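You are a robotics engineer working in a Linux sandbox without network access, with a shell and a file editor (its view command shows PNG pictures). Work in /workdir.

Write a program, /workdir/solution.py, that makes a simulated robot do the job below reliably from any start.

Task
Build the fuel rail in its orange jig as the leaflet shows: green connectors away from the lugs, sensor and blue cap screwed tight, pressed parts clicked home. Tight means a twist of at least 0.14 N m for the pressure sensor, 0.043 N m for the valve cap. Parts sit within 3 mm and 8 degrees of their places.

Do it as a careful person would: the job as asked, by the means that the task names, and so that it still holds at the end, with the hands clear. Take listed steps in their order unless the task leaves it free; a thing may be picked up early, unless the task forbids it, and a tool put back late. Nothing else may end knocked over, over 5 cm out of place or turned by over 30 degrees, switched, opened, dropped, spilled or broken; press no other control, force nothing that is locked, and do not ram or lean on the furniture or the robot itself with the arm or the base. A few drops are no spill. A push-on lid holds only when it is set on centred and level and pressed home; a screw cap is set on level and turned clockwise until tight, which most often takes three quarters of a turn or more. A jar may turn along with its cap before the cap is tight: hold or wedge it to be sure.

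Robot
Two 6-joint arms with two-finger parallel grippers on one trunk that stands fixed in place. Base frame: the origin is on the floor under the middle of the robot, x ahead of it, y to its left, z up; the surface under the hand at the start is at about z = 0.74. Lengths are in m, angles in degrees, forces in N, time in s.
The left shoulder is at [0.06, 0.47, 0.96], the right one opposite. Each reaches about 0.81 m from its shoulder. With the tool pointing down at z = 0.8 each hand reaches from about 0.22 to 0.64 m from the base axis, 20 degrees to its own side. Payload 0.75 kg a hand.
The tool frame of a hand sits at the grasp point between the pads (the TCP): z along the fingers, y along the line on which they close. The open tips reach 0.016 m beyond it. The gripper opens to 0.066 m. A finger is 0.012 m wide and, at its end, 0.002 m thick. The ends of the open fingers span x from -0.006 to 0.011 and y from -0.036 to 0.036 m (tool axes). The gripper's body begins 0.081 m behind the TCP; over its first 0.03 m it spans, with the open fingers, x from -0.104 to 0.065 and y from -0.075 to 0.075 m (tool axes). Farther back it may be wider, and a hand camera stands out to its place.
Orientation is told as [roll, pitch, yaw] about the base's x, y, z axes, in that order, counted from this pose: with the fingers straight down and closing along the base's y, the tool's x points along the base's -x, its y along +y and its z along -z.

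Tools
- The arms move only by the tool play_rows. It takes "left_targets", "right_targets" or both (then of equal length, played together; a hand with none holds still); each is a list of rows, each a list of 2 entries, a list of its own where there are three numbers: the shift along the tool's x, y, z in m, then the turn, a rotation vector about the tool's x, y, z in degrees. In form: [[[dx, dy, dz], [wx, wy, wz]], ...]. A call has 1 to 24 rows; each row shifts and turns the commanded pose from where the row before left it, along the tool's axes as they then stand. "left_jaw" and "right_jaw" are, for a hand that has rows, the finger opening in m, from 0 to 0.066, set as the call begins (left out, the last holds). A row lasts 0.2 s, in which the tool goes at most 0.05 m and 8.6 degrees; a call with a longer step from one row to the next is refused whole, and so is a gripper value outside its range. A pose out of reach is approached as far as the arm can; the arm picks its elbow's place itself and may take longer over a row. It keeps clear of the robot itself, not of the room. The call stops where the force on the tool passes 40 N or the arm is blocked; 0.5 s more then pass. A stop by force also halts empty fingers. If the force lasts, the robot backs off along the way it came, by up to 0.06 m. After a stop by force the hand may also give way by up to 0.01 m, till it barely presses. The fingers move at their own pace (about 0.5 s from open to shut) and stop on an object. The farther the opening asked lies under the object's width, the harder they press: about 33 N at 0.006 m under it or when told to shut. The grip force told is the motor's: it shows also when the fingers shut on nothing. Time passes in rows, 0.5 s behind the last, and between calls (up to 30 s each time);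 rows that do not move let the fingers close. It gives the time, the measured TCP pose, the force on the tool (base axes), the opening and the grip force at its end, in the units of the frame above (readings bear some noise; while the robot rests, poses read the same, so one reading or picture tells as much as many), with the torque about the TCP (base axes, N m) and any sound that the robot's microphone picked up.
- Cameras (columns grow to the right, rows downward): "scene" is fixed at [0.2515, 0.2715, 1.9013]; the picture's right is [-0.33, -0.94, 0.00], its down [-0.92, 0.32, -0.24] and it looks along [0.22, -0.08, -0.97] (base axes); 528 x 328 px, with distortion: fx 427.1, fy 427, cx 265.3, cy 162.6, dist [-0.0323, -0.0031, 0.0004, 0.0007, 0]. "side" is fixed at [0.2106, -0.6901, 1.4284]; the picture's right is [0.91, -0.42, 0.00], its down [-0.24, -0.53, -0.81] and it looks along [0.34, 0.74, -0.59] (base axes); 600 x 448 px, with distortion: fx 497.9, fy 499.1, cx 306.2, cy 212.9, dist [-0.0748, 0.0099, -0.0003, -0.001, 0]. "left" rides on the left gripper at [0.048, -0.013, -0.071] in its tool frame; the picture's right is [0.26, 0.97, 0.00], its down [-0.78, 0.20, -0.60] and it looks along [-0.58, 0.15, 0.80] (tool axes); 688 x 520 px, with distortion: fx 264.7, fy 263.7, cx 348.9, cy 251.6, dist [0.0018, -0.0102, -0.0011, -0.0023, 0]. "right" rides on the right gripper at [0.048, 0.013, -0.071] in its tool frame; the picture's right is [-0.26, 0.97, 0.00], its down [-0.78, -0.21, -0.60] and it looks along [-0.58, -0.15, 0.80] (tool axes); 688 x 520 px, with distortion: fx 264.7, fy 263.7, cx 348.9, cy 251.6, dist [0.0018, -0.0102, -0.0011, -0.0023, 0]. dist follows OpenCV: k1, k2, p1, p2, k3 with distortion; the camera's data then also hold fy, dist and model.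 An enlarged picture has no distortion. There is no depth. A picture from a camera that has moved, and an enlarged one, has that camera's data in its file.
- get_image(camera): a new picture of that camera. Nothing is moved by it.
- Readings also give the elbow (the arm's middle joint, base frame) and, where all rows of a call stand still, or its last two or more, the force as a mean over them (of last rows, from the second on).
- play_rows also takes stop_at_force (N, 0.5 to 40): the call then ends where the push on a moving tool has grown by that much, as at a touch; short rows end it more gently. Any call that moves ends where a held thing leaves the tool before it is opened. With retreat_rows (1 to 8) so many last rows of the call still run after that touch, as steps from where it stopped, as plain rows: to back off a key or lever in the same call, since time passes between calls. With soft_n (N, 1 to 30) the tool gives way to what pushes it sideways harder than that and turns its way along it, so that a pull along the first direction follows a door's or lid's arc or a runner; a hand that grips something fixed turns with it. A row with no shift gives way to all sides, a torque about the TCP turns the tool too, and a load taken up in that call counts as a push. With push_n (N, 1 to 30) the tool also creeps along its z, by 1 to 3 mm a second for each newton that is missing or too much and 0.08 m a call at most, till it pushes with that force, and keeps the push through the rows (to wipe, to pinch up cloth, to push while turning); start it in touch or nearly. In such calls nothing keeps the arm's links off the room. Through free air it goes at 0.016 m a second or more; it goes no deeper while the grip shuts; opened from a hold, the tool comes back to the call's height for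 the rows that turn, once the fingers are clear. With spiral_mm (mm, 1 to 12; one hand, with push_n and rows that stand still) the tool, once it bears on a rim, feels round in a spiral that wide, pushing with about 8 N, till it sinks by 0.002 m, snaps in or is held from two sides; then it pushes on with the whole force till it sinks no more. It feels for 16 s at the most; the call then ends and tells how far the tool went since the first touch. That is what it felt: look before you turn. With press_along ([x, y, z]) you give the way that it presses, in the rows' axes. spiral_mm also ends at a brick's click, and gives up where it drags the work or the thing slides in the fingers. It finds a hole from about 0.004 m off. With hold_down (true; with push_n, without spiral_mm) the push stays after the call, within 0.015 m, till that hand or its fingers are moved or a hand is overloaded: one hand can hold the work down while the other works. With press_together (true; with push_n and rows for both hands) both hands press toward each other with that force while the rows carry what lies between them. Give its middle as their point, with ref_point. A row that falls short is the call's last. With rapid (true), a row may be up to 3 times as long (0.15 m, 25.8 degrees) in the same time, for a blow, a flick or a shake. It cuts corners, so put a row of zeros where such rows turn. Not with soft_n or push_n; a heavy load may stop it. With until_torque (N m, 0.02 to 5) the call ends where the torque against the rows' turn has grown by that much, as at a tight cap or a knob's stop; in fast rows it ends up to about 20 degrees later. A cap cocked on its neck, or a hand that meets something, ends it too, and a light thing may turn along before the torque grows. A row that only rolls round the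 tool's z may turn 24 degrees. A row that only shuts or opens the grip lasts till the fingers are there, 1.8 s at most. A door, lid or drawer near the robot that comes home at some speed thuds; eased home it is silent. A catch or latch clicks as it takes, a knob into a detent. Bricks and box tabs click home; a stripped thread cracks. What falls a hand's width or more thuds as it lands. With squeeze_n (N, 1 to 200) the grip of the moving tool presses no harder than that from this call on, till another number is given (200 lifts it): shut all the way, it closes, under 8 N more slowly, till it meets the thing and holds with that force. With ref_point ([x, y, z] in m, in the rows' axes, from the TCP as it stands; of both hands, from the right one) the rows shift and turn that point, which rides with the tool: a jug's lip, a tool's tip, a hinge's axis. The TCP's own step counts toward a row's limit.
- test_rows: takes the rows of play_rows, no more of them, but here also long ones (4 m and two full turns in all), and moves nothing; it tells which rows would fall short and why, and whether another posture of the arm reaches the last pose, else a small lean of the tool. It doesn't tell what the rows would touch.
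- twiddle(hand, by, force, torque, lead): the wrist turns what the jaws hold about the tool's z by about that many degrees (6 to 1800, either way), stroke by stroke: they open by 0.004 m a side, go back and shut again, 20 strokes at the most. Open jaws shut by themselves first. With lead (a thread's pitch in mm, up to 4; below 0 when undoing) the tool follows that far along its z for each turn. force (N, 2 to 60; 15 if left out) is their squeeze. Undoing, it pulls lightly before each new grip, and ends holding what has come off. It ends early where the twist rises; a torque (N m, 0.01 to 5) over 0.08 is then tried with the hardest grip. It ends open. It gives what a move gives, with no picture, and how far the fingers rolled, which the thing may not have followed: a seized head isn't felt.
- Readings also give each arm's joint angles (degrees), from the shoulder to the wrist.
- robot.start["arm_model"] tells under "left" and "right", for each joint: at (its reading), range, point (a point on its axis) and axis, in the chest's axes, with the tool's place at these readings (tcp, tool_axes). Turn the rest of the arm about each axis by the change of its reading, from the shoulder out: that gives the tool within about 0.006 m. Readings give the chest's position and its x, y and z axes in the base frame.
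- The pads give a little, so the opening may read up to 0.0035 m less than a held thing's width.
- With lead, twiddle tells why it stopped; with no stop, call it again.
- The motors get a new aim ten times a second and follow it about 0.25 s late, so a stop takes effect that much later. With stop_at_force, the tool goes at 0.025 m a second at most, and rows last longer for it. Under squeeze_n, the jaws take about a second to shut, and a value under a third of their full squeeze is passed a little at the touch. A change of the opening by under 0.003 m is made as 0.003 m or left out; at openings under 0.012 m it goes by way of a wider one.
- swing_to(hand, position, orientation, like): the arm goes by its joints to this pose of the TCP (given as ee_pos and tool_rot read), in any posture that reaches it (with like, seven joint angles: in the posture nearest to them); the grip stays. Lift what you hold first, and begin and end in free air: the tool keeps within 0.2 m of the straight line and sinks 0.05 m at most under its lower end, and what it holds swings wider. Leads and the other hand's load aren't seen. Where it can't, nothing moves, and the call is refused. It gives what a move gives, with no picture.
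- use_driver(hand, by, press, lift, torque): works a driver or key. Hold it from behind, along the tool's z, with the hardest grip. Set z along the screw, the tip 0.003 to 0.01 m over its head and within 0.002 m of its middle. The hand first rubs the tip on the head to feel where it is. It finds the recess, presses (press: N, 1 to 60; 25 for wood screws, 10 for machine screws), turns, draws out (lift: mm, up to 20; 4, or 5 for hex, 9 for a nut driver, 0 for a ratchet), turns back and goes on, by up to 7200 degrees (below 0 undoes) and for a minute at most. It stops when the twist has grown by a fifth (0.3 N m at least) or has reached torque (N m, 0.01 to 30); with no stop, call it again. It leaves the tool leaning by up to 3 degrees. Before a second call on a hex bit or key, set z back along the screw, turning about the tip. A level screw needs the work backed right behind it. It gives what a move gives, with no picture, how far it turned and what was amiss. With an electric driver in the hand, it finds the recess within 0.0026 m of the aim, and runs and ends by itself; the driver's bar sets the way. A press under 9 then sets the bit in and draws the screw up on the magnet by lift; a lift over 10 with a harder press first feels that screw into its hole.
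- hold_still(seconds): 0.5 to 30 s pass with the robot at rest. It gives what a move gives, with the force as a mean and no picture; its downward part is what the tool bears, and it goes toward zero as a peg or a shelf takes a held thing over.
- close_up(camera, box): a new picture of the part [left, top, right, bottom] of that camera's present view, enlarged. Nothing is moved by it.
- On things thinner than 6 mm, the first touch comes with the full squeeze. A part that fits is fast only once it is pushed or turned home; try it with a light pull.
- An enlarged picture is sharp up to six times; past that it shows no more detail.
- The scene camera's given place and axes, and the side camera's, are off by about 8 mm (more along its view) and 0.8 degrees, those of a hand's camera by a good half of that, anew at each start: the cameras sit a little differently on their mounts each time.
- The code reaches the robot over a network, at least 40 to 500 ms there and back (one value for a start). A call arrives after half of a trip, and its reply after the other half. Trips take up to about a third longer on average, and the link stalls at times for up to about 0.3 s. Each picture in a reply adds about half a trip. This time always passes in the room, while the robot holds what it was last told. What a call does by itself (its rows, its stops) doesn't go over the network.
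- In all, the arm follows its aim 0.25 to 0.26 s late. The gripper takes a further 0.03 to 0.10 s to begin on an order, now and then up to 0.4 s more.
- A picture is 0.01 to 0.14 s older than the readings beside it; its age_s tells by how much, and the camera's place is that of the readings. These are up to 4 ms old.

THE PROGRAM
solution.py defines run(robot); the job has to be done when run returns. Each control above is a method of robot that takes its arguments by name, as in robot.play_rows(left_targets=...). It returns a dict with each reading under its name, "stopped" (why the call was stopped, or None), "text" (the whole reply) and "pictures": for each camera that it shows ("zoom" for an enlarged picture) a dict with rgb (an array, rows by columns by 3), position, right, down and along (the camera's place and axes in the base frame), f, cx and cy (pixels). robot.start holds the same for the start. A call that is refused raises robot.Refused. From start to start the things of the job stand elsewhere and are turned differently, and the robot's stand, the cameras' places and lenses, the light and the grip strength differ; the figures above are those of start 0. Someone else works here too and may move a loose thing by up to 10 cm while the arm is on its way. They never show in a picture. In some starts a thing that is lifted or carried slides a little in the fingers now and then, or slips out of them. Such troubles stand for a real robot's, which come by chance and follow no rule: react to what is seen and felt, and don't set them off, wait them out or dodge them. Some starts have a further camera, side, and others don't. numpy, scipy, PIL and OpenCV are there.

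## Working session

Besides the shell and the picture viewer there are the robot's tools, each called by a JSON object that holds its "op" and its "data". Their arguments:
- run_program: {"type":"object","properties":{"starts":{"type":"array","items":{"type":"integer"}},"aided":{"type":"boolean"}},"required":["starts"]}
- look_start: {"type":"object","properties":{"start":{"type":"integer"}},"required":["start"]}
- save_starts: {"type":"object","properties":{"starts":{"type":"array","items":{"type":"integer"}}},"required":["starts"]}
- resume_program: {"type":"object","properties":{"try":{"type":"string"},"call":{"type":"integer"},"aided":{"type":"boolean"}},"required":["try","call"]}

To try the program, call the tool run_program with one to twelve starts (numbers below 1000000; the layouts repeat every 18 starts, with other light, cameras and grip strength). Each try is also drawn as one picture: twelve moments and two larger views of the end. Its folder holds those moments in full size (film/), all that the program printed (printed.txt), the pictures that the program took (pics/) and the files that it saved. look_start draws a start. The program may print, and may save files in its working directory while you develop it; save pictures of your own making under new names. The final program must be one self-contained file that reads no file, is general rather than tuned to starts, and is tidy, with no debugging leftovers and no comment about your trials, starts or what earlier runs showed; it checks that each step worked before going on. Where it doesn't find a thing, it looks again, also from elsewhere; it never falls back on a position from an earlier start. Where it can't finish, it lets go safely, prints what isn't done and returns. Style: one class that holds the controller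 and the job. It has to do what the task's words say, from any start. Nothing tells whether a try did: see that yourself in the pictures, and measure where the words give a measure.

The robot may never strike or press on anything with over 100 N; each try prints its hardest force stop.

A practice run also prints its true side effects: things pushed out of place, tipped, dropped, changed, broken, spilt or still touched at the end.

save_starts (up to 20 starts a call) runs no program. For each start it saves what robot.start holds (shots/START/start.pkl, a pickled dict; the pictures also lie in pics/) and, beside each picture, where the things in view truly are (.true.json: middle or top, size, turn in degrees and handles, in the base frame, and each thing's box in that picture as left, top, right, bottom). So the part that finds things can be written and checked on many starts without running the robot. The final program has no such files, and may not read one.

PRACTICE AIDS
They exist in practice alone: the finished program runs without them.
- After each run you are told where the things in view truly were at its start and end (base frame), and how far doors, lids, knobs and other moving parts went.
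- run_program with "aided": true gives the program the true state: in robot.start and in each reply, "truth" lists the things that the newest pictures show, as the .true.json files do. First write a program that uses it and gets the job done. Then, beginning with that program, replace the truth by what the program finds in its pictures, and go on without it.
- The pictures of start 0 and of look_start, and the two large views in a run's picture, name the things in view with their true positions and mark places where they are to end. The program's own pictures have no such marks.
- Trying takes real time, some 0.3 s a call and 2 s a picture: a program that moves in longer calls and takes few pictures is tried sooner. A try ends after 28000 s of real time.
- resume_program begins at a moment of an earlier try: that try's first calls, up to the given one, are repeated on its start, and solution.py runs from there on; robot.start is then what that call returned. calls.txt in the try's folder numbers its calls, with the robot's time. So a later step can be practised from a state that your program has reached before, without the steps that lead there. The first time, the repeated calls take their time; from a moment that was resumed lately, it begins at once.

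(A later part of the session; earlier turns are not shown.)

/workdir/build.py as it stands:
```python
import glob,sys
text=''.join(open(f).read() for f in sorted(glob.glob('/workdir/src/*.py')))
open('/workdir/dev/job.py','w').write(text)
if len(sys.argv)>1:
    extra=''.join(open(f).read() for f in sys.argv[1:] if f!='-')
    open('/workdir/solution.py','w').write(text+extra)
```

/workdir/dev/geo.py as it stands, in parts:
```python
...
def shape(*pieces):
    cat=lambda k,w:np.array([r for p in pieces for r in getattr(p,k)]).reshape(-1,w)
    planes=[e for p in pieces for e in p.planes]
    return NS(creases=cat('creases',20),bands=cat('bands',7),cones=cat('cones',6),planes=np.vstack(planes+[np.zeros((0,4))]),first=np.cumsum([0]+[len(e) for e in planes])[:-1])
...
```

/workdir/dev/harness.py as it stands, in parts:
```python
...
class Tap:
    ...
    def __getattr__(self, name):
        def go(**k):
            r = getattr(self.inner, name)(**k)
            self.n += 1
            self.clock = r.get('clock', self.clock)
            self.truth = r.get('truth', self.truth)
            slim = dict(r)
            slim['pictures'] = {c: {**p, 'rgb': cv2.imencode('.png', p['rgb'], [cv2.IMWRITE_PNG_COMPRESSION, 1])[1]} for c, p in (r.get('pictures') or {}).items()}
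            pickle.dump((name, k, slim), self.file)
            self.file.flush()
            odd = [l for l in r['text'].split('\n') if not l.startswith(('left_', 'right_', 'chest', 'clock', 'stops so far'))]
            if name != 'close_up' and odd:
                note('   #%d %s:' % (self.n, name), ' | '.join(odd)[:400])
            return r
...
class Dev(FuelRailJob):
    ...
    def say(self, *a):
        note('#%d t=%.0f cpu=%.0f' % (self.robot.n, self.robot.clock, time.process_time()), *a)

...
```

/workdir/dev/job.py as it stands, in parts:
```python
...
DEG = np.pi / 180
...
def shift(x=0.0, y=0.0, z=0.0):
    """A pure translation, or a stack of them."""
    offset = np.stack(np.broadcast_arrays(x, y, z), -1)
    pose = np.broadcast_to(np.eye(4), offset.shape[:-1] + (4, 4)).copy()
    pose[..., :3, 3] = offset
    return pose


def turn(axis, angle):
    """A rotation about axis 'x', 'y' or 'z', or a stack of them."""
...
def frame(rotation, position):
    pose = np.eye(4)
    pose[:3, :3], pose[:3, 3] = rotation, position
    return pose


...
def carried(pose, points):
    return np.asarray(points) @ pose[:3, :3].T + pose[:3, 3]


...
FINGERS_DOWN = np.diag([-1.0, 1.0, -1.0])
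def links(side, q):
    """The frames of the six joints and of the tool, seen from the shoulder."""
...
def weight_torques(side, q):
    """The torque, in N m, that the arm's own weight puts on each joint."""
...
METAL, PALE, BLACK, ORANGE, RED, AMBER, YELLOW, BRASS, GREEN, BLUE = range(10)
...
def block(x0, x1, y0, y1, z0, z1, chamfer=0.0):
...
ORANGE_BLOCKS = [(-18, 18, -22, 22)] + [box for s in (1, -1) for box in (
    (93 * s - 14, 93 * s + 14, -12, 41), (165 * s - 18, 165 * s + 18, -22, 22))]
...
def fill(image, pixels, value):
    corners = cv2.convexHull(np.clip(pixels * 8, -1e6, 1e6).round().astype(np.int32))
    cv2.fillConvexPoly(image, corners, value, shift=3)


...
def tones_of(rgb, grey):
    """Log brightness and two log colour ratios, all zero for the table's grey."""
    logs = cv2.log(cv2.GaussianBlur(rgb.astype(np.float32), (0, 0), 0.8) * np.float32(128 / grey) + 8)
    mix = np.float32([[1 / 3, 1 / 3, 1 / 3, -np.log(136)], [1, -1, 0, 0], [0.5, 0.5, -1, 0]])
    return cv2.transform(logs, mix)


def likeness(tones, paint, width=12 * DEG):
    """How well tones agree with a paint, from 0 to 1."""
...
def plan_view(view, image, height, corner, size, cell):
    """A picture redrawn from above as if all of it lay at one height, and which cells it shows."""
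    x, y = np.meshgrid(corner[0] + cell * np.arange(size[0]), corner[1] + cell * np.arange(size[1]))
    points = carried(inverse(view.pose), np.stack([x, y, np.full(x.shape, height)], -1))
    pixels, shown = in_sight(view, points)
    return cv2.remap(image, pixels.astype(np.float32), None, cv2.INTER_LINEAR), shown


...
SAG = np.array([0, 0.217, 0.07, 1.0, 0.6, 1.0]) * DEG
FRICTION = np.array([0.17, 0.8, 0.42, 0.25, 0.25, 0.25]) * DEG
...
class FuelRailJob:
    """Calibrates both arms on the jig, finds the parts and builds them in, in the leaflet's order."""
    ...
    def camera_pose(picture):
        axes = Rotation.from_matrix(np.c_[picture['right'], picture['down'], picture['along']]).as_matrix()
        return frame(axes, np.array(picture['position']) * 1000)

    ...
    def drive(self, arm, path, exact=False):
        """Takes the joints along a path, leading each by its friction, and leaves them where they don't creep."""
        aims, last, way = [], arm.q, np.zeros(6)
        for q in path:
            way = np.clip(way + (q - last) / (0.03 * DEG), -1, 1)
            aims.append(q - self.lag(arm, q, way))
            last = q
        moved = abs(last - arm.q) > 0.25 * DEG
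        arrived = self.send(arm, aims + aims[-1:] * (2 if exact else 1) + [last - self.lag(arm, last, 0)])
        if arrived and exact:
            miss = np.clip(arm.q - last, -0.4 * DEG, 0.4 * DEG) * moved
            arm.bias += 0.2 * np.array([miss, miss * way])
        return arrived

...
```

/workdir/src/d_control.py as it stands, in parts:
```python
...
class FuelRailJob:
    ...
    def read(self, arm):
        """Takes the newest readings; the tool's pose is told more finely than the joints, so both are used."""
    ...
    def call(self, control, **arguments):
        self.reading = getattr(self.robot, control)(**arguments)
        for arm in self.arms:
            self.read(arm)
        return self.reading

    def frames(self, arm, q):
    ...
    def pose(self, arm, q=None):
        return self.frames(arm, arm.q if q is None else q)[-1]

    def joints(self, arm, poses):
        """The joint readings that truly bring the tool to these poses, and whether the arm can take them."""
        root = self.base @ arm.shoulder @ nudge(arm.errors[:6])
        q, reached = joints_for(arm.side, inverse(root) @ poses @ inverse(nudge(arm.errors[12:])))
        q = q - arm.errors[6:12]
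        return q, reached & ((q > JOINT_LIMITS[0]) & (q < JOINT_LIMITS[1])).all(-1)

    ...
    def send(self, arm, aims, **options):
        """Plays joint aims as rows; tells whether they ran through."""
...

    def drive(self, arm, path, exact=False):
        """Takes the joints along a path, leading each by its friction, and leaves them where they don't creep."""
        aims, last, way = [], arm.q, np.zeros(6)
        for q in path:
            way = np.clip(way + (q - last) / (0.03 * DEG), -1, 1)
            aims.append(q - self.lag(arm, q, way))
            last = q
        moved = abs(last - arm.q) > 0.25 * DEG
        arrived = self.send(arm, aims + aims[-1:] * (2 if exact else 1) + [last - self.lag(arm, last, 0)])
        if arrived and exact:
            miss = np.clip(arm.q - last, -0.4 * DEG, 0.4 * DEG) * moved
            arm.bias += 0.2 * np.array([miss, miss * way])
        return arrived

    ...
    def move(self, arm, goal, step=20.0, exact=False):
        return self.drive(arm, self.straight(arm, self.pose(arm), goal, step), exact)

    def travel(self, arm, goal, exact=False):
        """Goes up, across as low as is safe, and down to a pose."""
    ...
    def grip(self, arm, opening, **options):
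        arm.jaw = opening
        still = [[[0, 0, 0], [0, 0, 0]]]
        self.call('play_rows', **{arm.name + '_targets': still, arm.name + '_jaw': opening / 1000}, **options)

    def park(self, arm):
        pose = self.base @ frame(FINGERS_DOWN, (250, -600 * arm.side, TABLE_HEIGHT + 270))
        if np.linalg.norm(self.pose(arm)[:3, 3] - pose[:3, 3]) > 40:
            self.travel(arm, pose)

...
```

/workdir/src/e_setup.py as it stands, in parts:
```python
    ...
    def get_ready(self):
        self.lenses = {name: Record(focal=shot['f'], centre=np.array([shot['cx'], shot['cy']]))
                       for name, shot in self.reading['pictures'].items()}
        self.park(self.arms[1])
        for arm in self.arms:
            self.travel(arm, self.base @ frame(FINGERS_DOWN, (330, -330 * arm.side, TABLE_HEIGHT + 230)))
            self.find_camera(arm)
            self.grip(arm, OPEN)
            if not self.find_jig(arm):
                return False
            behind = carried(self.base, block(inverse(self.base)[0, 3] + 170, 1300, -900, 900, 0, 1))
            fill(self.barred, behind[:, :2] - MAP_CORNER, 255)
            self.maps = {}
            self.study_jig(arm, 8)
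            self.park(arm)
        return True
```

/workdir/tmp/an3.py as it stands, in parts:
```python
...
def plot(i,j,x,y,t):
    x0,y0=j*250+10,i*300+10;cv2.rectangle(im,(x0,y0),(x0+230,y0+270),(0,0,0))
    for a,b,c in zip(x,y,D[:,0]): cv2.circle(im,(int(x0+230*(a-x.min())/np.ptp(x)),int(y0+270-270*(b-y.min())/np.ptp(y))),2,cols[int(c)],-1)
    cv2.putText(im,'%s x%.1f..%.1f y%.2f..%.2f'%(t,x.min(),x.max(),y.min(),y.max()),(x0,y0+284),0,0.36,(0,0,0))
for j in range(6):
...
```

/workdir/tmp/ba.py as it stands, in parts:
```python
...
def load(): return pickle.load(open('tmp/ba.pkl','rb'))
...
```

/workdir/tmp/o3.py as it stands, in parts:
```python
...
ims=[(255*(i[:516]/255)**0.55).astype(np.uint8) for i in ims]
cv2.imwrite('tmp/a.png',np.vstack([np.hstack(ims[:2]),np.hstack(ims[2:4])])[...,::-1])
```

```bash
cd /workdir && cat runs/010_start0/log.txt | cut -c1-170 | head -75
```

```text
   #1 play_rows: right joints allow a turn about the tool's z of: [210.0, -130.0]
   #2 play_rows: left joints allow a turn about the tool's z of: [200.0, -140.0]
   #3 play_rows: left joints allow a turn about the tool's z of: [200.0, -140.0]
   #5 play_rows: left joints allow a turn about the tool's z of: [200.0, -140.0]
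   #7 play_rows: left joints allow a turn about the tool's z of: [200.0, -140.0]
#8 t=12 cpu=1 camera left 0.86 [-5.61  1.87 -1.09] [ 0.24 -0.05 -0.3 ]
   #9 play_rows: left joints allow a turn about the tool's z of: [200.0, -140.0]
   #10 play_rows: left joints allow a turn about the tool's z of: [220.0, -120.0]
#11 t=18 cpu=1 jig left True [-5.28  3.66  2.23] [ 0.75  1.48 -0.64]
   #12 play_rows: left joints allow a turn about the tool's z of: [290.0, -50.0]
   #13 play_rows: left joints allow a turn about the tool's z of: [330.0, -10.0]
#14 t=26 cpu=2 jig left True [12.01  2.61 -1.45] [-0.37 -1.1  -0.4 ]
   #15 play_rows: left joints allow a turn about the tool's z of: [210.0, -130.0]
   #16 play_rows: left joints allow a turn about the tool's z of: [130.0, -220.0]
#17 t=37 cpu=2 jig left True [-0.07 -1.88  1.01] [-0.32 -0.05 -0.22]
   #18 play_rows: left joints allow a turn about the tool's z of: [180.0, -160.0]
   #19 play_rows: left joints allow a turn about the tool's z of: [220.0, -120.0]
#20 t=47 cpu=2 jig left True [-0.28 -1.59  0.05] [-0.06  0.05 -0.09]
   #21 play_rows: left joints allow a turn about the tool's z of: [190.0, -150.0]
#22 t=51 cpu=2 jig left True [-0.39 -0.01 -0.05] [ 0.01 -0.04  0.06]
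   #23 play_rows: left joints allow a turn about the tool's z of: [300.0, -50.0]
#24 t=56 cpu=2 jig left True [ 1.14  0.93 -0.59] [ 0.05 -0.09 -0.1 ]
   #25 play_rows: left joints allow a turn about the tool's z of: [320.0, -20.0]
#26 t=61 cpu=2 jig left True [-0.24  0.63  0.44] [-0.   -0.1  -0.07]
   #27 play_rows: left joints allow a turn about the tool's z of: [340.0, 0.0]
#28 t=65 cpu=3 jig left True [0.09 0.06 0.15] [ 0.02  0.02 -0.07]
   #29 play_rows: left joints allow a turn about the tool's z of: [230.0, -120.0]
   #30 play_rows: left joints allow a turn about the tool's z of: [130.0, -210.0]
   #31 play_rows: right joints allow a turn about the tool's z of: [140.0, -200.0]
   #32 play_rows: right joints allow a turn about the tool's z of: [140.0, -200.0]
   #34 play_rows: right joints allow a turn about the tool's z of: [140.0, -200.0]
   #36 play_rows: right joints allow a turn about the tool's z of: [140.0, -200.0]
#37 t=82 cpu=3 camera right 0.86 [ 0.69  4.99 -5.8 ] [-0.22 -0.08  0.03]
   #38 play_rows: right joints allow a turn about the tool's z of: [140.0, -200.0]
   #39 play_rows: right joints allow a turn about the tool's z of: [120.0, -220.0]
#40 t=87 cpu=3 jig right True [10.81 -4.54 -2.23] [-0.24 -3.05 -1.16]
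   #41 play_rows: right joints allow a turn about the tool's z of: [80.0, -260.0]
   #42 play_rows: right joints allow a turn about the tool's z of: [70.0, -270.0]
#43 t=95 cpu=4 jig right True [-0.1  -0.92 -1.  ] [0.04 0.39 0.01]
   #44 play_rows: right joints allow a turn about the tool's z of: [200.0, -140.0]
   #45 play_rows: right joints allow a turn about the tool's z of: [310.0, -30.0]
#46 t=105 cpu=4 jig right True [-1.49  0.42  0.24] [ 0.29 -0.03  0.03]
   #47 play_rows: right joints allow a turn about the tool's z of: [300.0, -50.0]
#48 t=110 cpu=4 jig right True [-0.62  0.1   0.21] [0.42 0.01 0.09]
   #49 play_rows: right joints allow a turn about the tool's z of: [260.0, -90.0]
#50 t=114 cpu=4 jig right True [-0.08  0.22  0.09] [0.14 0.05 0.06]
   #51 play_rows: right joints allow a turn about the tool's z of: [220.0, -120.0]
   #52 play_rows: right joints allow a turn about the tool's z of: [190.0, -150.0]
#53 t=122 cpu=5 jig right True [ 0.21 -0.13 -0.56] [ 0.03 -0.06 -0.04]
   #54 play_rows: right joints allow a turn about the tool's z of: [120.0, -220.0]
#55 t=126 cpu=5 jig right True [-0.33 -0.15 -0.08] [0.01 0.11 0.05]
   #56 play_rows: right joints allow a turn about the tool's z of: [60.0, -290.0]
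#57 t=130 cpu=5 jig right True [-0.02 -0.2   0.14] [-0.02  0.13 -0.04]
   #58 play_rows: right joints allow a turn about the tool's z of: [140.0, -210.0]
   #59 play_rows: right joints allow a turn about the tool's z of: [210.0, -130.0]
#59 t=138 cpu=5 checkpoint 
#59 t=138 cpu=5 left [21.1  16.14 -0.55] [-0.06 -0.37 -1.08  0.27  0.28  0.07  2.05  0.24  2.39] [-0.42 -0.34  0.31] [-0.18 -0.24 -0.01]
   #60 play_rows: left joints allow a turn about the tool's z of: [50.0, -290.0]
#60 t=144 cpu=5 0 [1.7  2.76 7.01] [ 51.31  59.31 -32.12 -22.21 -39.1  -85.32] [-0.05 -0.74 -0.15  0.52 -0.25 -0.6 ]
   #61 play_rows: left joints allow a turn about the tool's z of: [50.0, -290.0]
#61 t=146 cpu=5 1 [1.25 1.06 5.38] [ 0.01  1.73  0.69 -1.14 -1.18  1.39] [ 0.01 -0.69  0.09  0.36 -0.13 -0.36]
   #62 play_rows: left joints allow a turn about the tool's z of: [50.0, -290.0]
#62 t=147 cpu=5 2 [0.98 1.34 3.23] [ 0.04  0.81 -0.3  -0.33  0.24  0.35] [ 0.07 -0.25 -0.24  0.08  0.18  0.03]
   #63 play_rows: left joints allow a turn about the tool's z of: [50.0, -290.0]
#63 t=149 cpu=5 3 [-0.45  0.89  2.51] [-0.07  0.25  0.24 -0.08 -0.18 -0.03] [-0.08 -0.28 -0.02 -0.   -0.01 -0.17]
   #64 play_rows: left joints allow a turn about the tool's z of: [50.0, -290.0]
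#64 t=151 cpu=5 4 [0.67 0.36 2.33] [ 0.08  1.18  0.24 -0.49 -1.03  0.82] [ 0.01 -0.31  0.05  0.2  -0.04 -0.41]
   #65 play_rows: left joints allow a turn about the tool's z of: [50.0, -300.0]
#65 t=153 cpu=5 5 [0.82 0.61 5.59] [-0.01 -2.75 -1.01  1.43  3.77 -1.8 ] [-0.07 -0.71  0.02  0.56  0.06 -0.43]
   #66 play_rows: left joints allow a turn about the tool's z of: [40.0, -300.0]
#66 t=156 cpu=5 0 [0.32 1.28 2.07] [  9.15   7.22 -12.34  20.09  18.15  -5.81] [ 0.01 -0.08 -0.31 -0.09  0.19  0.15]
   #67 play_rows: left joints allow a turn about the tool's z of: [40.0, -300.0]
#67 t=158 cpu=5 1 [ 0.22  0.88 -0.4 ] [-0.17  1.03  0.71  0.09 -1.55 -0.31] [-0.06  0.27 -0.41  0.12  0.26 -0.03]
   #68 play_rows: left joints allow a turn about the tool's z of: [40.0, -300.0]
#68 t=160 cpu=5 2 [-0.21  1.86  5.76] [ 0.23 -0.28  0.44 -0.12 -0.27  0.2 ] [-0.01 -0.69  0.03 -0.27 -0.05  0.25]
```

```bash
cd /workdir && sed -i "s/not l.startswith(('left_', 'right_', 'chest', 'clock', 'stops so far'))/not l.startswith(('left', 'right', 'chest', 'clock', 'stops so far'))/" dev/harness.py && cat > tmp/an6.py <<'EOF'
import sys,pickle;sys.path.insert(0,'/workdir/dev')
from job import *
np.set_printoptions(precision=2,suppress=True,linewidth=200)
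D=pickle.load(open('runs/010_start0/prec.pkl','rb'));R=[]
for side,k,q0,q,qe,bias in D:
    way=np.clip((q-q0)/(0.03*DEG),-1,1);w=weight_torques(side,q);sag=SAG*w
    lag=sag-way*(FRICTION+[0,.3,0,0,0,0]*abs(sag))+bias[0]+way*bias[1]
    R.append(np.r_[side,k,(q-q0)/DEG,(qe-q+lag)/DEG,w,(qe-q)/DEG,q/DEG])
R=np.array(R)
im=np.full((900,1500,3),255,np.uint8)
def plot(i,j,x,y,t,c):
    x0,y0=j*250+10,i*300+10;cv2.rectangle(im,(x0,y0),(x0+230,y0+270),(0,0,0))
    for a,b,cc,s in zip(x,y,c,R[:,0]): cv2.circle(im,(int(x0+230*(a-x.min())/np.ptp(x)),int(y0+270-270*(b-y.min())/np.ptp(y))),3,cc,-1 if s>0 else 1)
    cv2.putText(im,'%s x%.1f..%.1f y%.2f..%.2f'%(t,x.min(),x.max(),y.min(),y.max()),(x0,y0+284),0,0.36,(0,0,0))
for j in range(6):
    c=[(0,0,255) if m>.3 else (255,0,0) if m<-.3 else (0,170,0) for m in R[:,2+j]]
    plot(0,j,R[:,14+j]+1e-6*np.random.rand(len(R)),R[:,8+j],'g-lag',c);plot(1,j,np.clip(R[:,2+j],-3,3),R[:,8+j],'mv-lag',c);plot(2,j,np.arange(len(R)),R[:,20+j],'err',c)
cv2.imwrite('tmp/a.png',im)
EOF
python3 tmp/an6.py; grep -v play_rows runs/010_start0/log.txt | tail -30 | cut -c1-150
```

```text
#120 t=292 cpu=6 2 [-1.33 -0.62  0.23] [ 0.02 -0.12  0.45 -0.26 -0.66  0.25] [-0.02 -0.05  0.17  0.55 -0.16 -0.34]
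#121 t=294 cpu=6 3 [-1.11  0.44  0.8 ] [ 0.02  0.05 -0.17 -0.55  0.16  0.34] [-0.01  0.19 -0.46  0.25  0.3   0.03]
#122 t=296 cpu=6 4 [-0.21 -0.39  0.95] [ 0.01  0.48  0.77 -0.15 -1.22 -0.4 ] [-0.02 -0.12  0.08  0.18  0.07 -0.34]
#123 t=298 cpu=6 5 [-0.37  0.62  4.67] [ 0.02 -2.11 -1.4  -0.52  3.24  1.65] [-0.04 -0.46 -0.02  0.12  0.11 -0.24]
#124 t=301 cpu=6 0 [-1.01  0.16  2.2 ] [  3.32  15.27 -26.98  -2.07   0.83  33.67] [-0.01 -0.   -0.35  0.27  0.19  0.2 ]
#125 t=303 cpu=6 1 [-0.57 -0.02  3.2 ] [-0.01  0.51  1.25 -0.16 -1.51 -0.7 ] [-0.   -0.18 -0.2   0.15  0.28 -0.04]
#126 t=305 cpu=6 2 [-0.5   0.54 -1.23] [ 0.03  0.14  0.28 -0.15 -0.32  0.06] [-0.01  0.7  -1.15  0.04  0.56  0.36]
#127 t=306 cpu=6 3 [-1.24  1.14  0.41] [ 0.01 -0.7   1.15 -0.04 -0.56 -0.36] [-0.    0.36 -0.72  0.15  0.08  0.19]
#128 t=308 cpu=6 4 [-0.73  0.29  0.07] [ 0.    0.1   1.36 -0.06 -1.11 -0.55] [ 0.01  0.47 -0.93  0.08  0.52  0.23]
#129 t=311 cpu=6 5 [-0.15  1.71  3.32] [-0.01 -1.74 -1.91 -0.38  3.37  1.14] [-0.03 -0.31  0.02 -0.1  -0.27  0.19]
#131 t=320 cpu=6 0 [ 0.85 -0.01  0.65] [  16.87   -9.49   21.19  -36.56  -14.29 -233.32] [ 0.01 -0.47  0.87 -0.32 -0.64 -0.18]
#132 t=322 cpu=6 1 [ 0.7  -0.07  0.17] [ 0.05  0.53  0.99  0.02 -1.17  0.9 ] [-0.07 -0.16  0.25  0.08 -0.1   0.2 ]
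#133 t=324 cpu=6 2 [-1.09 -0.17  0.53] [ 0.01  0.84 -1.59  0.04  0.7  -0.48] [-0.01  0.1  -0.36  0.37  0.18 -0.57]
#134 t=326 cpu=6 3 [ 0.03  0.27 -0.52] [ 0.01 -0.1   0.36 -0.37 -0.18  0.57] [-0.04 -0.19  0.52 -0.05 -0.63  0.03]
#135 t=328 cpu=6 4 [-0.87  0.79  1.58] [ 0.04  0.82 -0.17 -0.11 -0.3   0.31] [-0.06 -0.2   0.11  0.15 -0.38 -0.26]
#136 t=330 cpu=6 5 [ 0.64 -0.3   1.89] [ 0.06 -1.85 -1.62  0.39  3.77 -0.96] [-0.02 -0.54  0.71 -0.04 -0.4  -0.05]
#138 t=338 cpu=6 0 [ 0.24  0.41 -0.53] [ -7.45   4.8   -9.44  18.27  16.18 172.36] [-0.07  0.1  -0.08  0.09 -0.    0.1 ]
#139 t=340 cpu=6 1 [-0.09  0.04  0.41] [-0.09  0.3   1.25 -0.08 -1.55 -0.28] [ 0.01 -0.18  0.28 -0.02 -0.25 -0.2 ]
#140 t=341 cpu=6 2 [ 0.59  0.19 -0.05] [ 0.16  0.36 -0.63  0.02  0.42  0.37] [-0.09  0.14 -0.26  0.11  0.3   0.07]
#141 t=343 cpu=6 3 [0.41 1.46 0.1 ] [ 0.09 -0.14  0.26 -0.11 -0.3  -0.07] [-0.07  0.03 -0.07 -0.16 -0.17 -0.31]
#142 t=345 cpu=6 4 [ 0.54 -1.05 -2.7 ] [ 0.07  0.48  0.62  0.16 -0.89  0.3 ] [-0.05 -0.09  0.69  0.23 -0.5   0.19]
#143 t=348 cpu=6 5 [ 0.54 -0.91  1.41] [ 0.05 -1.49 -3.02 -0.24  4.4  -0.16] [ 0.03 -0.5   0.71 -0.05 -0.24 -0.18]
#144 t=351 cpu=6 0 [ 0.51 -0.47  0.31] [  4.65 -13.16  27.46  -0.04 -13.84 -52.89] [ 0.03 -0.07  0.07 -0.09  0.14 -0.19]
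#145 t=353 cpu=6 1 [-0.95  0.42  1.  ] [-0.02  0.58  1.04  0.1  -1.75  0.19] [-0.   -0.09 -0.05  0.12 -0.14  0.07]
#146 t=355 cpu=6 2 [-0.87  0.75  1.8 ] [-0.01  0.41 -0.57 -0.12  0.44 -0.08] [ 0.   -0.12 -0.14  0.02 -0.02 -0.09]
#147 t=357 cpu=6 3 [ 1.51 -0.54 -2.11] [-0.    0.12  0.14 -0.02  0.02  0.09] [-0.02  0.37 -0.26 -0.15  0.57  0.24]
#148 t=358 cpu=6 4 [-1.08  0.88 -0.41] [ 0.02  0.32  0.6   0.16 -1.6  -0.25] [-0.    0.35 -0.58  0.05  0.27 -0.31]
#149 t=361 cpu=6 5 [-0.26  0.93 -0.98] [ 0.   -2.65 -0.82 -0.06  3.43  0.34] [-0.03  0.34 -0.44 -0.06  0.21 -0.  ]
#149 t=361 cpu=6 bias [[-0.06 -0.97 -0.19  0.36 -0.09 -0.24]
 [ 0.04  0.03  0.07 -0.25 -0.   -0.12]]
```

View /workdir/tmp/a.png

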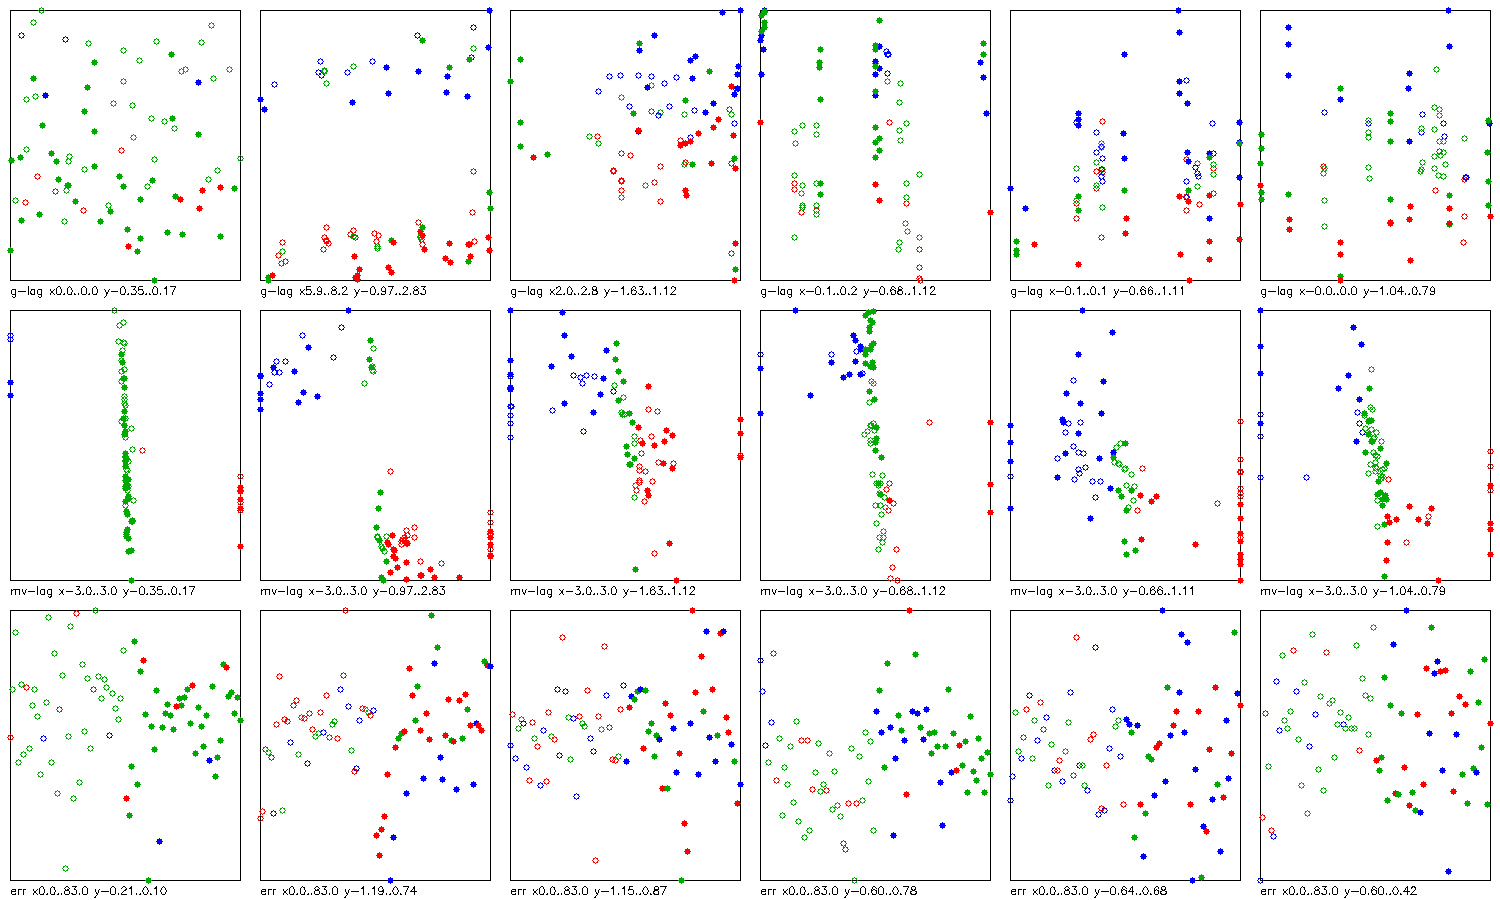

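```bash
cd /workdir && python3 - <<'EOF'
import re
s=open('src/d_control.py').read()
s=s.replace('''    def drive(self, arm, path, exact=False):''','''    def anchor(self, arm):
        """Orders the arm to where it is, so that its commanded pose is known."""
        aim = arm.q - self.lag(arm, arm.q, 0)
        arm.command = arm.shoulder @ links(arm.side, aim)[-1]
        angles = Rotation.from_matrix(arm.command[:3, :3] @ FINGERS_DOWN).as_euler('xyz', degrees=True)
        self.call('swing_to', hand=arm.name, position=(arm.command[:3, 3] / 1000).tolist(),
                  orientation=angles.tolist(), like=np.insert(aim / DEG, 2, 0).tolist())

    def drive(self, arm, path, exact=False):''')
open('src/d_control.py','w').write(s)
s=open('src/e_setup.py').read()
s=s.replace('''        self.park(self.arms[1])
''','''        for arm in self.arms:
            self.anchor(arm)
        self.park(self.arms[1])
''')
open('src/e_setup.py','w').write(s)
EOF
cat > dev/exp2.py <<'EOF'


def trial(robot):
    job = Dev(robot)
    arm = job.arms[1]
    job.anchor(arm)
    for P in ((450, -400), (480, -120)):
        T = shift(*P, 90) @ frame(FINGERS_DOWN, 0)
        job.travel(arm, T)
        def show(tag, P):
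            arm.bias[:] = 0
            job.say(tag, job.pose(arm)[:3, 3] - P[:3, 3], (arm.q - job.joints(arm, P)[0]) / DEG)
        for k in range(5):
            job.move(arm, shift(z=12) @ T, 6, exact=True); show('up  ', shift(z=12) @ T)
            job.move(arm, T, 6, exact=True); show('down', T)
        for k in range(4):
            job.grip(arm, 66); show('still', T)
        q = job.joints(arm, T)[0]
        c = q - job.lag(arm, q, 0)
        H = (job.lag(arm, q, -1) - job.lag(arm, q, 0))
        for k in range(5):
            s = 1 if k % 2 else -1
            job.send(arm, [c + H * a * s for a in (2, -1.7, 1.45, -1.25, 1.1, -1.0, 0.9, -0.8, 0.6, -0.4, 0)]); show('dith', T)
        for k in range(8):
            job.send(arm, [c + H * (1 + 0.15 * k)] * 3); show('ramp %.2f' % (0.15 * k), T)
EOF
python3 build.py dev/harness.py dev/exp2.py
```

```text
(no output)
```

{"op": "run_program", "data": {"starts": [0], "aided": true}}

```text
start 0: the program ran to its end; ended at 114 s after 57 calls; force stops 0; side effects: none; picture: runs/011_start0/film.png
truly, at the start (base frame, m): fuel rail middle [0.651, 0.078, 0.769], turned -92.0 degrees; cushion ring middle [0.419, 0.633, 0.745], turned -69.0 degrees; nozzle cap middle [0.299, 0.193, 0.749], turned 174.0 degrees; cushion ring middle [0.304, 0.501, 0.745], turned -59.0 degrees; nozzle cap middle [0.716, 0.389, 0.749], turned -104.0 degrees; cushion ring middle [0.407, 0.381, 0.745], turned 162.0 degrees; nozzle cap middle [0.467, 0.475, 0.749], turned -146.0 degrees; cushion ring middle [0.358, 0.268, 0.745], turned 109.0 degrees; nozzle cap middle [0.678, 0.458, 0.749], turned 116.0 degrees; fuel injector middle [0.4, 0.186, 0.748], turned 147.0 degrees; fuel injector middle [0.495,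 0.054, 0.756], turned 116.0 degrees; fuel injector middle [0.597, 0.461, 0.748], turned 35.0 degrees; fuel injector middle [0.419, 0.126, 0.748], turned -84.0 degrees; pressure sensor middle [0.621, -0.342, 0.752], turned -95.0 degrees; pulse damper middle [0.577, 0.14, 0.756], turned -104.0 degrees; mounting bush middle [0.612, -0.294, 0.749], turned -178.0 degrees
truly, at the end (base frame, m): fuel rail middle [0.651, 0.078, 0.769], turned -92.0 degrees; cushion ring middle [0.419, 0.633, 0.745], turned -69.0 degrees; nozzle cap middle [0.299, 0.193, 0.749], turned 174.0 degrees; cushion ring middle [0.304, 0.501, 0.745], turned -59.0 degrees; nozzle cap middle [0.716, 0.389, 0.749], turned -104.0 degrees; cushion ring middle [0.407, 0.381, 0.745], turned 162.0 degrees; nozzle cap middle [0.467, 0.475, 0.749], turned -146.0 degrees; cushion ring middle [0.358, 0.268, 0.745], turned 109.0 degrees; nozzle cap middle [0.678, 0.458, 0.749], turned 116.0 degrees; fuel injector middle [0.4, 0.186, 0.748], turned 147.0 degrees; fuel injector middle [0.495, 0.054, 0.756], turned 116.0 degrees; fuel injector middle [0.597, 0.461, 0.748], turned 35.0 degrees; fuel injector middle [0.419, 0.126, 0.748], turned -84.0 degrees; pressure sensor middle [0.621, -0.342, 0.752], turned -95.0 degrees; pulse damper middle [0.577, 0.14, 0.756], turned -104.0 degrees; mounting bush middle [0.612, -0.294, 0.749], turned -178.0 degrees
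```

```bash
cd /workdir && cat runs/011_start0/log.txt | cut -d' ' -f4- | cut -c1-120
```

```text
up   [ 0.23 -0.72 -0.05] [-0.07 -0.02  0.04 -0.1  -0.1  -0.04]
down [-1.55  0.34 -1.44] [ 0.13  0.1   0.19 -0.1  -0.01  0.11]
up   [ 0.34 -0.58 -1.48] [-0.09  0.23 -0.03 -0.01 -0.14 -0.18]
down [-0.67  0.31 -1.82] [ 0.09  0.22  0.08 -0.07 -0.12 -0.02]
up   [-0.53  0.02 -0.  ] [ 0.02  0.01 -0.02  0.    0.17  0.32]
down [-1.26 -0.71 -2.09] [-0.    0.24  0.1  -0.17  0.03  0.27]
up   [0.18 0.49 0.2 ] [ 0.01  0.03 -0.1   0.14  0.09 -0.02]
down [-0.92 -0.68 -2.24] [ 0.01  0.27  0.09 -0.2  -0.06  0.13]
up   [-0.49  0.15 -1.  ] [-0.01  0.13  0.03  0.11 -0.   -0.18]
down [-0.71 -0.73 -2.18] [-0.06  0.24  0.13 -0.08 -0.17 -0.04]
still [-0.87 -0.72 -2.18] [-0.05  0.23  0.15 -0.07 -0.16 -0.04]
still [-1.11 -0.59 -2.2 ] [-0.02  0.2   0.2  -0.08 -0.19 -0.02]
still [-1.23 -0.57 -2.27] [-0.01  0.19  0.23 -0.09 -0.2   0.04]
still [-1.39 -0.56 -2.45] [-0.01  0.21  0.25 -0.09 -0.21  0.04]
dith [-0.62  0.42  0.97] [ 0.11 -0.28  0.24 -0.08 -0.12  0.14]
dith [-1.71 -0.39 -2.44] [-0.01  0.21  0.24 -0.01 -0.11  0.06]
dith [-1.56  0.7   0.9 ] [ 0.11 -0.25  0.21  0.08  0.16  0.04]
dith [-0.95 -0.33 -1.5 ] [-0.04  0.15  0.12  0.03 -0.04 -0.17]
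dith [-0.29 -0.4   0.15] [-0.1  -0.11  0.15  0.13 -0.11 -0.43]
ramp 0.00 [-1.81 -0.1  -0.96] [-0.09 -0.04  0.3   0.32 -0.04 -0.14]
ramp 0.15 [-4.16  0.11 -4.98] [0.04 0.52 0.36 0.2  0.13 0.12]
ramp 0.30 [-4.72  0.58 -5.29] [0.13 0.53 0.42 0.19 0.13 0.17]
ramp 0.45 [-5.37  0.78 -5.78] [0.17 0.58 0.45 0.2  0.2  0.23]
ramp 0.60 [-6.83  0.9  -7.77] [0.15 0.84 0.51 0.39 0.31 0.11]
ramp 0.75 [-7.47  0.89 -8.42] [0.16 0.9  0.57 0.41 0.34 0.11]
ramp 0.90 [-8.48  1.13 -9.57] [0.24 1.01 0.68 0.37 0.32 0.21]
ramp 1.05 [-10.76   1.89 -12.15] [0.32 1.36 0.74 0.6  0.56 0.28]
up   [-0.8  -0.78 -3.14] [ 0.01  0.05  0.53 -0.06 -0.46 -0.24]
down [-1.1  -0.51 -1.02] [ 0.01 -0.04  0.27  0.08 -0.04 -0.01]
up   [-0.22 -0.84 -1.33] [-0.01 -0.04  0.34 -0.12 -0.26  0.11]
down [-0.3   0.24 -1.03] [ 0.03  0.11 -0.01  0.01 -0.04 -0.19]
up   [-0.92 -0.66 -1.04] [ 0.02 -0.13  0.45 -0.03 -0.24  0.31]
down [-0.9  -0.13 -0.64] [ 0.02 -0.06  0.24  0.09 -0.09 -0.21]
up   [-0.83 -0.57 -1.  ] [ 0.02 -0.08  0.35 -0.03 -0.16  0.21]
down [-0.38  0.19 -2.2 ] [ 0.01  0.26 -0.06  0.09 -0.04 -0.31]
up   [ 0.83 -0.17  0.5 ] [-0.02 -0.08  0.04 -0.15 -0.17  0.31]
down [-1.3  -0.19 -1.84] [ 0.07 -0.19  0.73 -0.   -0.62 -0.02]
still [-1.22 -0.11 -1.56] [ 0.07 -0.21  0.71 -0.   -0.61 -0.02]
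still [-1.13 -0.12 -1.37] [ 0.07 -0.22  0.7  -0.   -0.6  -0.02]
still [-1.22 -0.02 -1.28] [ 0.08 -0.23  0.7   0.   -0.59 -0.01]
still [-1.08  0.1  -1.04] [ 0.09 -0.21  0.61 -0.03 -0.53 -0.  ]
dith [-2.23 -1.48 -3.62] [ 0.03  0.02  0.68 -0.01 -0.25 -0.09]
dith [-0.63 -1.06  2.06] [-0.   -0.51  0.56 -0.11 -0.15  0.01]
dith [-0.48 -0.79  3.37] [-0.02 -0.58  0.44 -0.03 -0.01 -0.21]
dith [-1.09 -0.31  1.48] [ 0.09 -0.51  0.68 -0.11 -0.36  0.11]
dith [-0.84 -0.03  1.46] [ 0.07 -0.4   0.48 -0.03 -0.24 -0.01]
ramp 0.00 [-2.72  0.43  0.47] [ 0.12 -0.37  0.61  0.27 -0.12  0.02]
ramp 0.15 [-4.42 -0.97 -3.8 ] [ 0.12 -0.03  0.82  0.28 -0.03  0.01]
ramp 0.30 [-5.7  -1.95 -7.11] [0.13 0.27 0.93 0.29 0.07 0.01]
ramp 0.45 [-6.99 -2.31 -9.05] [ 0.19  0.28  1.3   0.27 -0.13  0.1 ]
ramp 0.60 [ -7.55  -2.27 -10.22] [ 0.19  0.35  1.4   0.4  -0.22  0.12]
ramp 0.75 [ -8.74  -3.07 -12.84] [ 0.2   0.63  1.4   0.42 -0.01  0.12]
ramp 0.90 [-10.92  -3.76 -17.15] [0.3  1.1  1.39 0.39 0.27 0.22]
ramp 1.05 [-11.11  -3.39 -17.45] [0.34 1.12 1.41 0.4  0.2  0.24]
```

```bash
cd /workdir && sed -i 's/^SAG = .*/SAG = np.array([0, 0.225, 0.13, 1.0, 0.6, 1.0]) * DEG/; s/^FRICTION = .*/FRICTION = np.array([0.15, 0.7, 0.33, 0.25, 0.25, 0.25]) * DEG/; s/arm.bias += 0.2 \*/arm.bias += 0.1 */' src/d_control.py
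python3 build.py && python3 - <<'EOF'
import json,glob,sys,pickle
sys.path.insert(0,'dev')
from job import *
J={}
for s in range(18):
    seen={}
    for f in glob.glob(f'/workdir/shots/{s}/pics/*.true.json'):
        for t in json.load(open(f))['things']: seen[t['name'],tuple(t['centre'])]=t
    r=[t for t in seen.values() if t['name']=='fuel rail'][0]
    T=shift(*np.array(r['centre'][:2])*1000)@turn('z',r['yaw']*DEG)@shift(y=-13.5)
    p=T[:2,3];d=min(np.hypot(p[0]-60,p[1]-470),np.hypot(p[0]-60,p[1]+470))
    st=pickle.load(open(f'shots/{s}/start.pkl','rb'));sh=st['pictures']['scene']
    best=None
    for c in('scene','side'):
        if c not in st['pictures']: continue
        sh=st['pictures'][c];pose=shift(z=-740)@FuelRailJob.camera_pose(sh)
        v=Record(pose=pose,focal=sh['f'],centre=np.array([sh['cx'],sh['cy']]),masked=np.zeros(sh['rgb'].shape[:2],np.uint8),tones=tones_of(sh['rgb'],np.median(sh['rgb'].reshape(-1,3),0)))
        v2=Record(**v.__dict__)
        orange=np.float32(likeness(v.tones,ORANGE,9*DEG));corner=np.array([150,-500]);o,shn=plan_view(v,orange,22.,corner,(160,250),4.)
        o=cv2.GaussianBlur(np.float32(o*shn),(0,0),1);pat=np.zeros((113,41),np.float32)
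        for box in ORANGE_BLOCKS+[(190,200,-14,14),(-200,-190,-14,14)]: fill(pat,carried(turn('z',-np.pi/2),block(*box,0,1))[:,:2]/4+[20,56],1.)
        _,sc,_,at=cv2.minMaxLoc(cv2.matchTemplate(o,pat/pat.sum(),cv2.TM_CCORR));j=corner+(np.array(at)+[20,56])*4
        if best is None or sc>best[0]: best=(sc,j)
    j=best[1];dj=lambda y:min(np.hypot(j[0]-60,y-470),np.hypot(j[0]-60,y+470))
    print(s,'rail',p.round(),r['yaw'],'d %.0f tilt %.0f'%(d,np.degrees(np.arcsin(np.clip((d-595)/200,-1,1)))),'| jig %.2f'%best[0],j,'sensor %.0f valve %.0f'%(dj(j[1]),dj(j[1]+93)),'worst %.0f'%max(dj(j[1]+x) for x in(-179,-139,-93,-46,0,46,93,139)))
EOF
```

```text
0 rail [638.  78.] -92.0 d 698 tilt 31 | jig 0.86 [502  92] sensor 582 valve 526 worst 644
1 rail [597. -99.] -85.0 d 652 tilt 17 | jig 0.88 [ 506 -108] sensor 574 valve 637 worst 637
2 rail [ 335. -130.] 83.0 d 438 tilt -52 | jig 0.82 [450 -52] sensor 572 valve 580 worst 606
3 rail [587. -98.] -94.0 d 645 tilt 14 | jig 0.71 [ 474 -148] sensor 524 valve 586 worst 620
4 rail [ 574. -150.] -90.0 d 606 tilt 3 | jig 0.87 [ 446 -168] sensor 490 valve 552 worst 586
5 rail [647. 145.] -89.0 d 671 tilt 22 | jig 0.82 [494 112] sensor 563 valve 509 worst 626
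6 rail [ 582. -222.] -93.0 d 577 tilt -5 | jig 0.84 [ 450 -156] sensor 501 valve 564 worst 598
7 rail [565. -81.] -88.0 d 637 tilt 12 | jig 0.88 [450 -48] sensor 575 valve 577 worst 609
8 rail [574.  50.] -90.0 d 664 tilt 20 | jig 0.88 [446  60] sensor 563 valve 499 worst 597
9 rail [615.  72.] -100.0 d 683 tilt 26 | jig 0.85 [494 100] sensor 570 valve 515 worst 635
10 rail [ 666. -173.] 91.0 d 675 tilt 24 | jig 0.74 [ 510 -200] sensor 525 valve 578 worst 608
11 rail [589.  26.] -84.0 d 691 tilt 29 | jig 0.55 [454  40] sensor 583 valve 518 worst 609
12 rail [591. -41.] -89.0 d 682 tilt 26 | jig 0.86 [442 -84] sensor 543 valve 599 worst 599
13 rail [ 594. -113.] 80.0 d 642 tilt 14 | jig 0.71 [ 454 -156] sensor 504 valve 566 worst 600
14 rail [ 625. -202.] -94.0 d 625 tilt 9 | jig 0.88 [ 502 -208] sensor 514 valve 567 worst 597
15 rail [604.  98.] -89.0 d 659 tilt 19 | jig 0.74 [446 144] sensor 505 valve 451 worst 604
16 rail [ 595. -188.] -88.0 d 604 tilt 3 | jig 0.91 [ 462 -204] sensor 482 valve 539 worst 571
17 rail [ 564. -203.] -90.0 d 570 tilt -7 | jig 0.85 [ 446 -148] sensor 503 valve 567 worst 601
```

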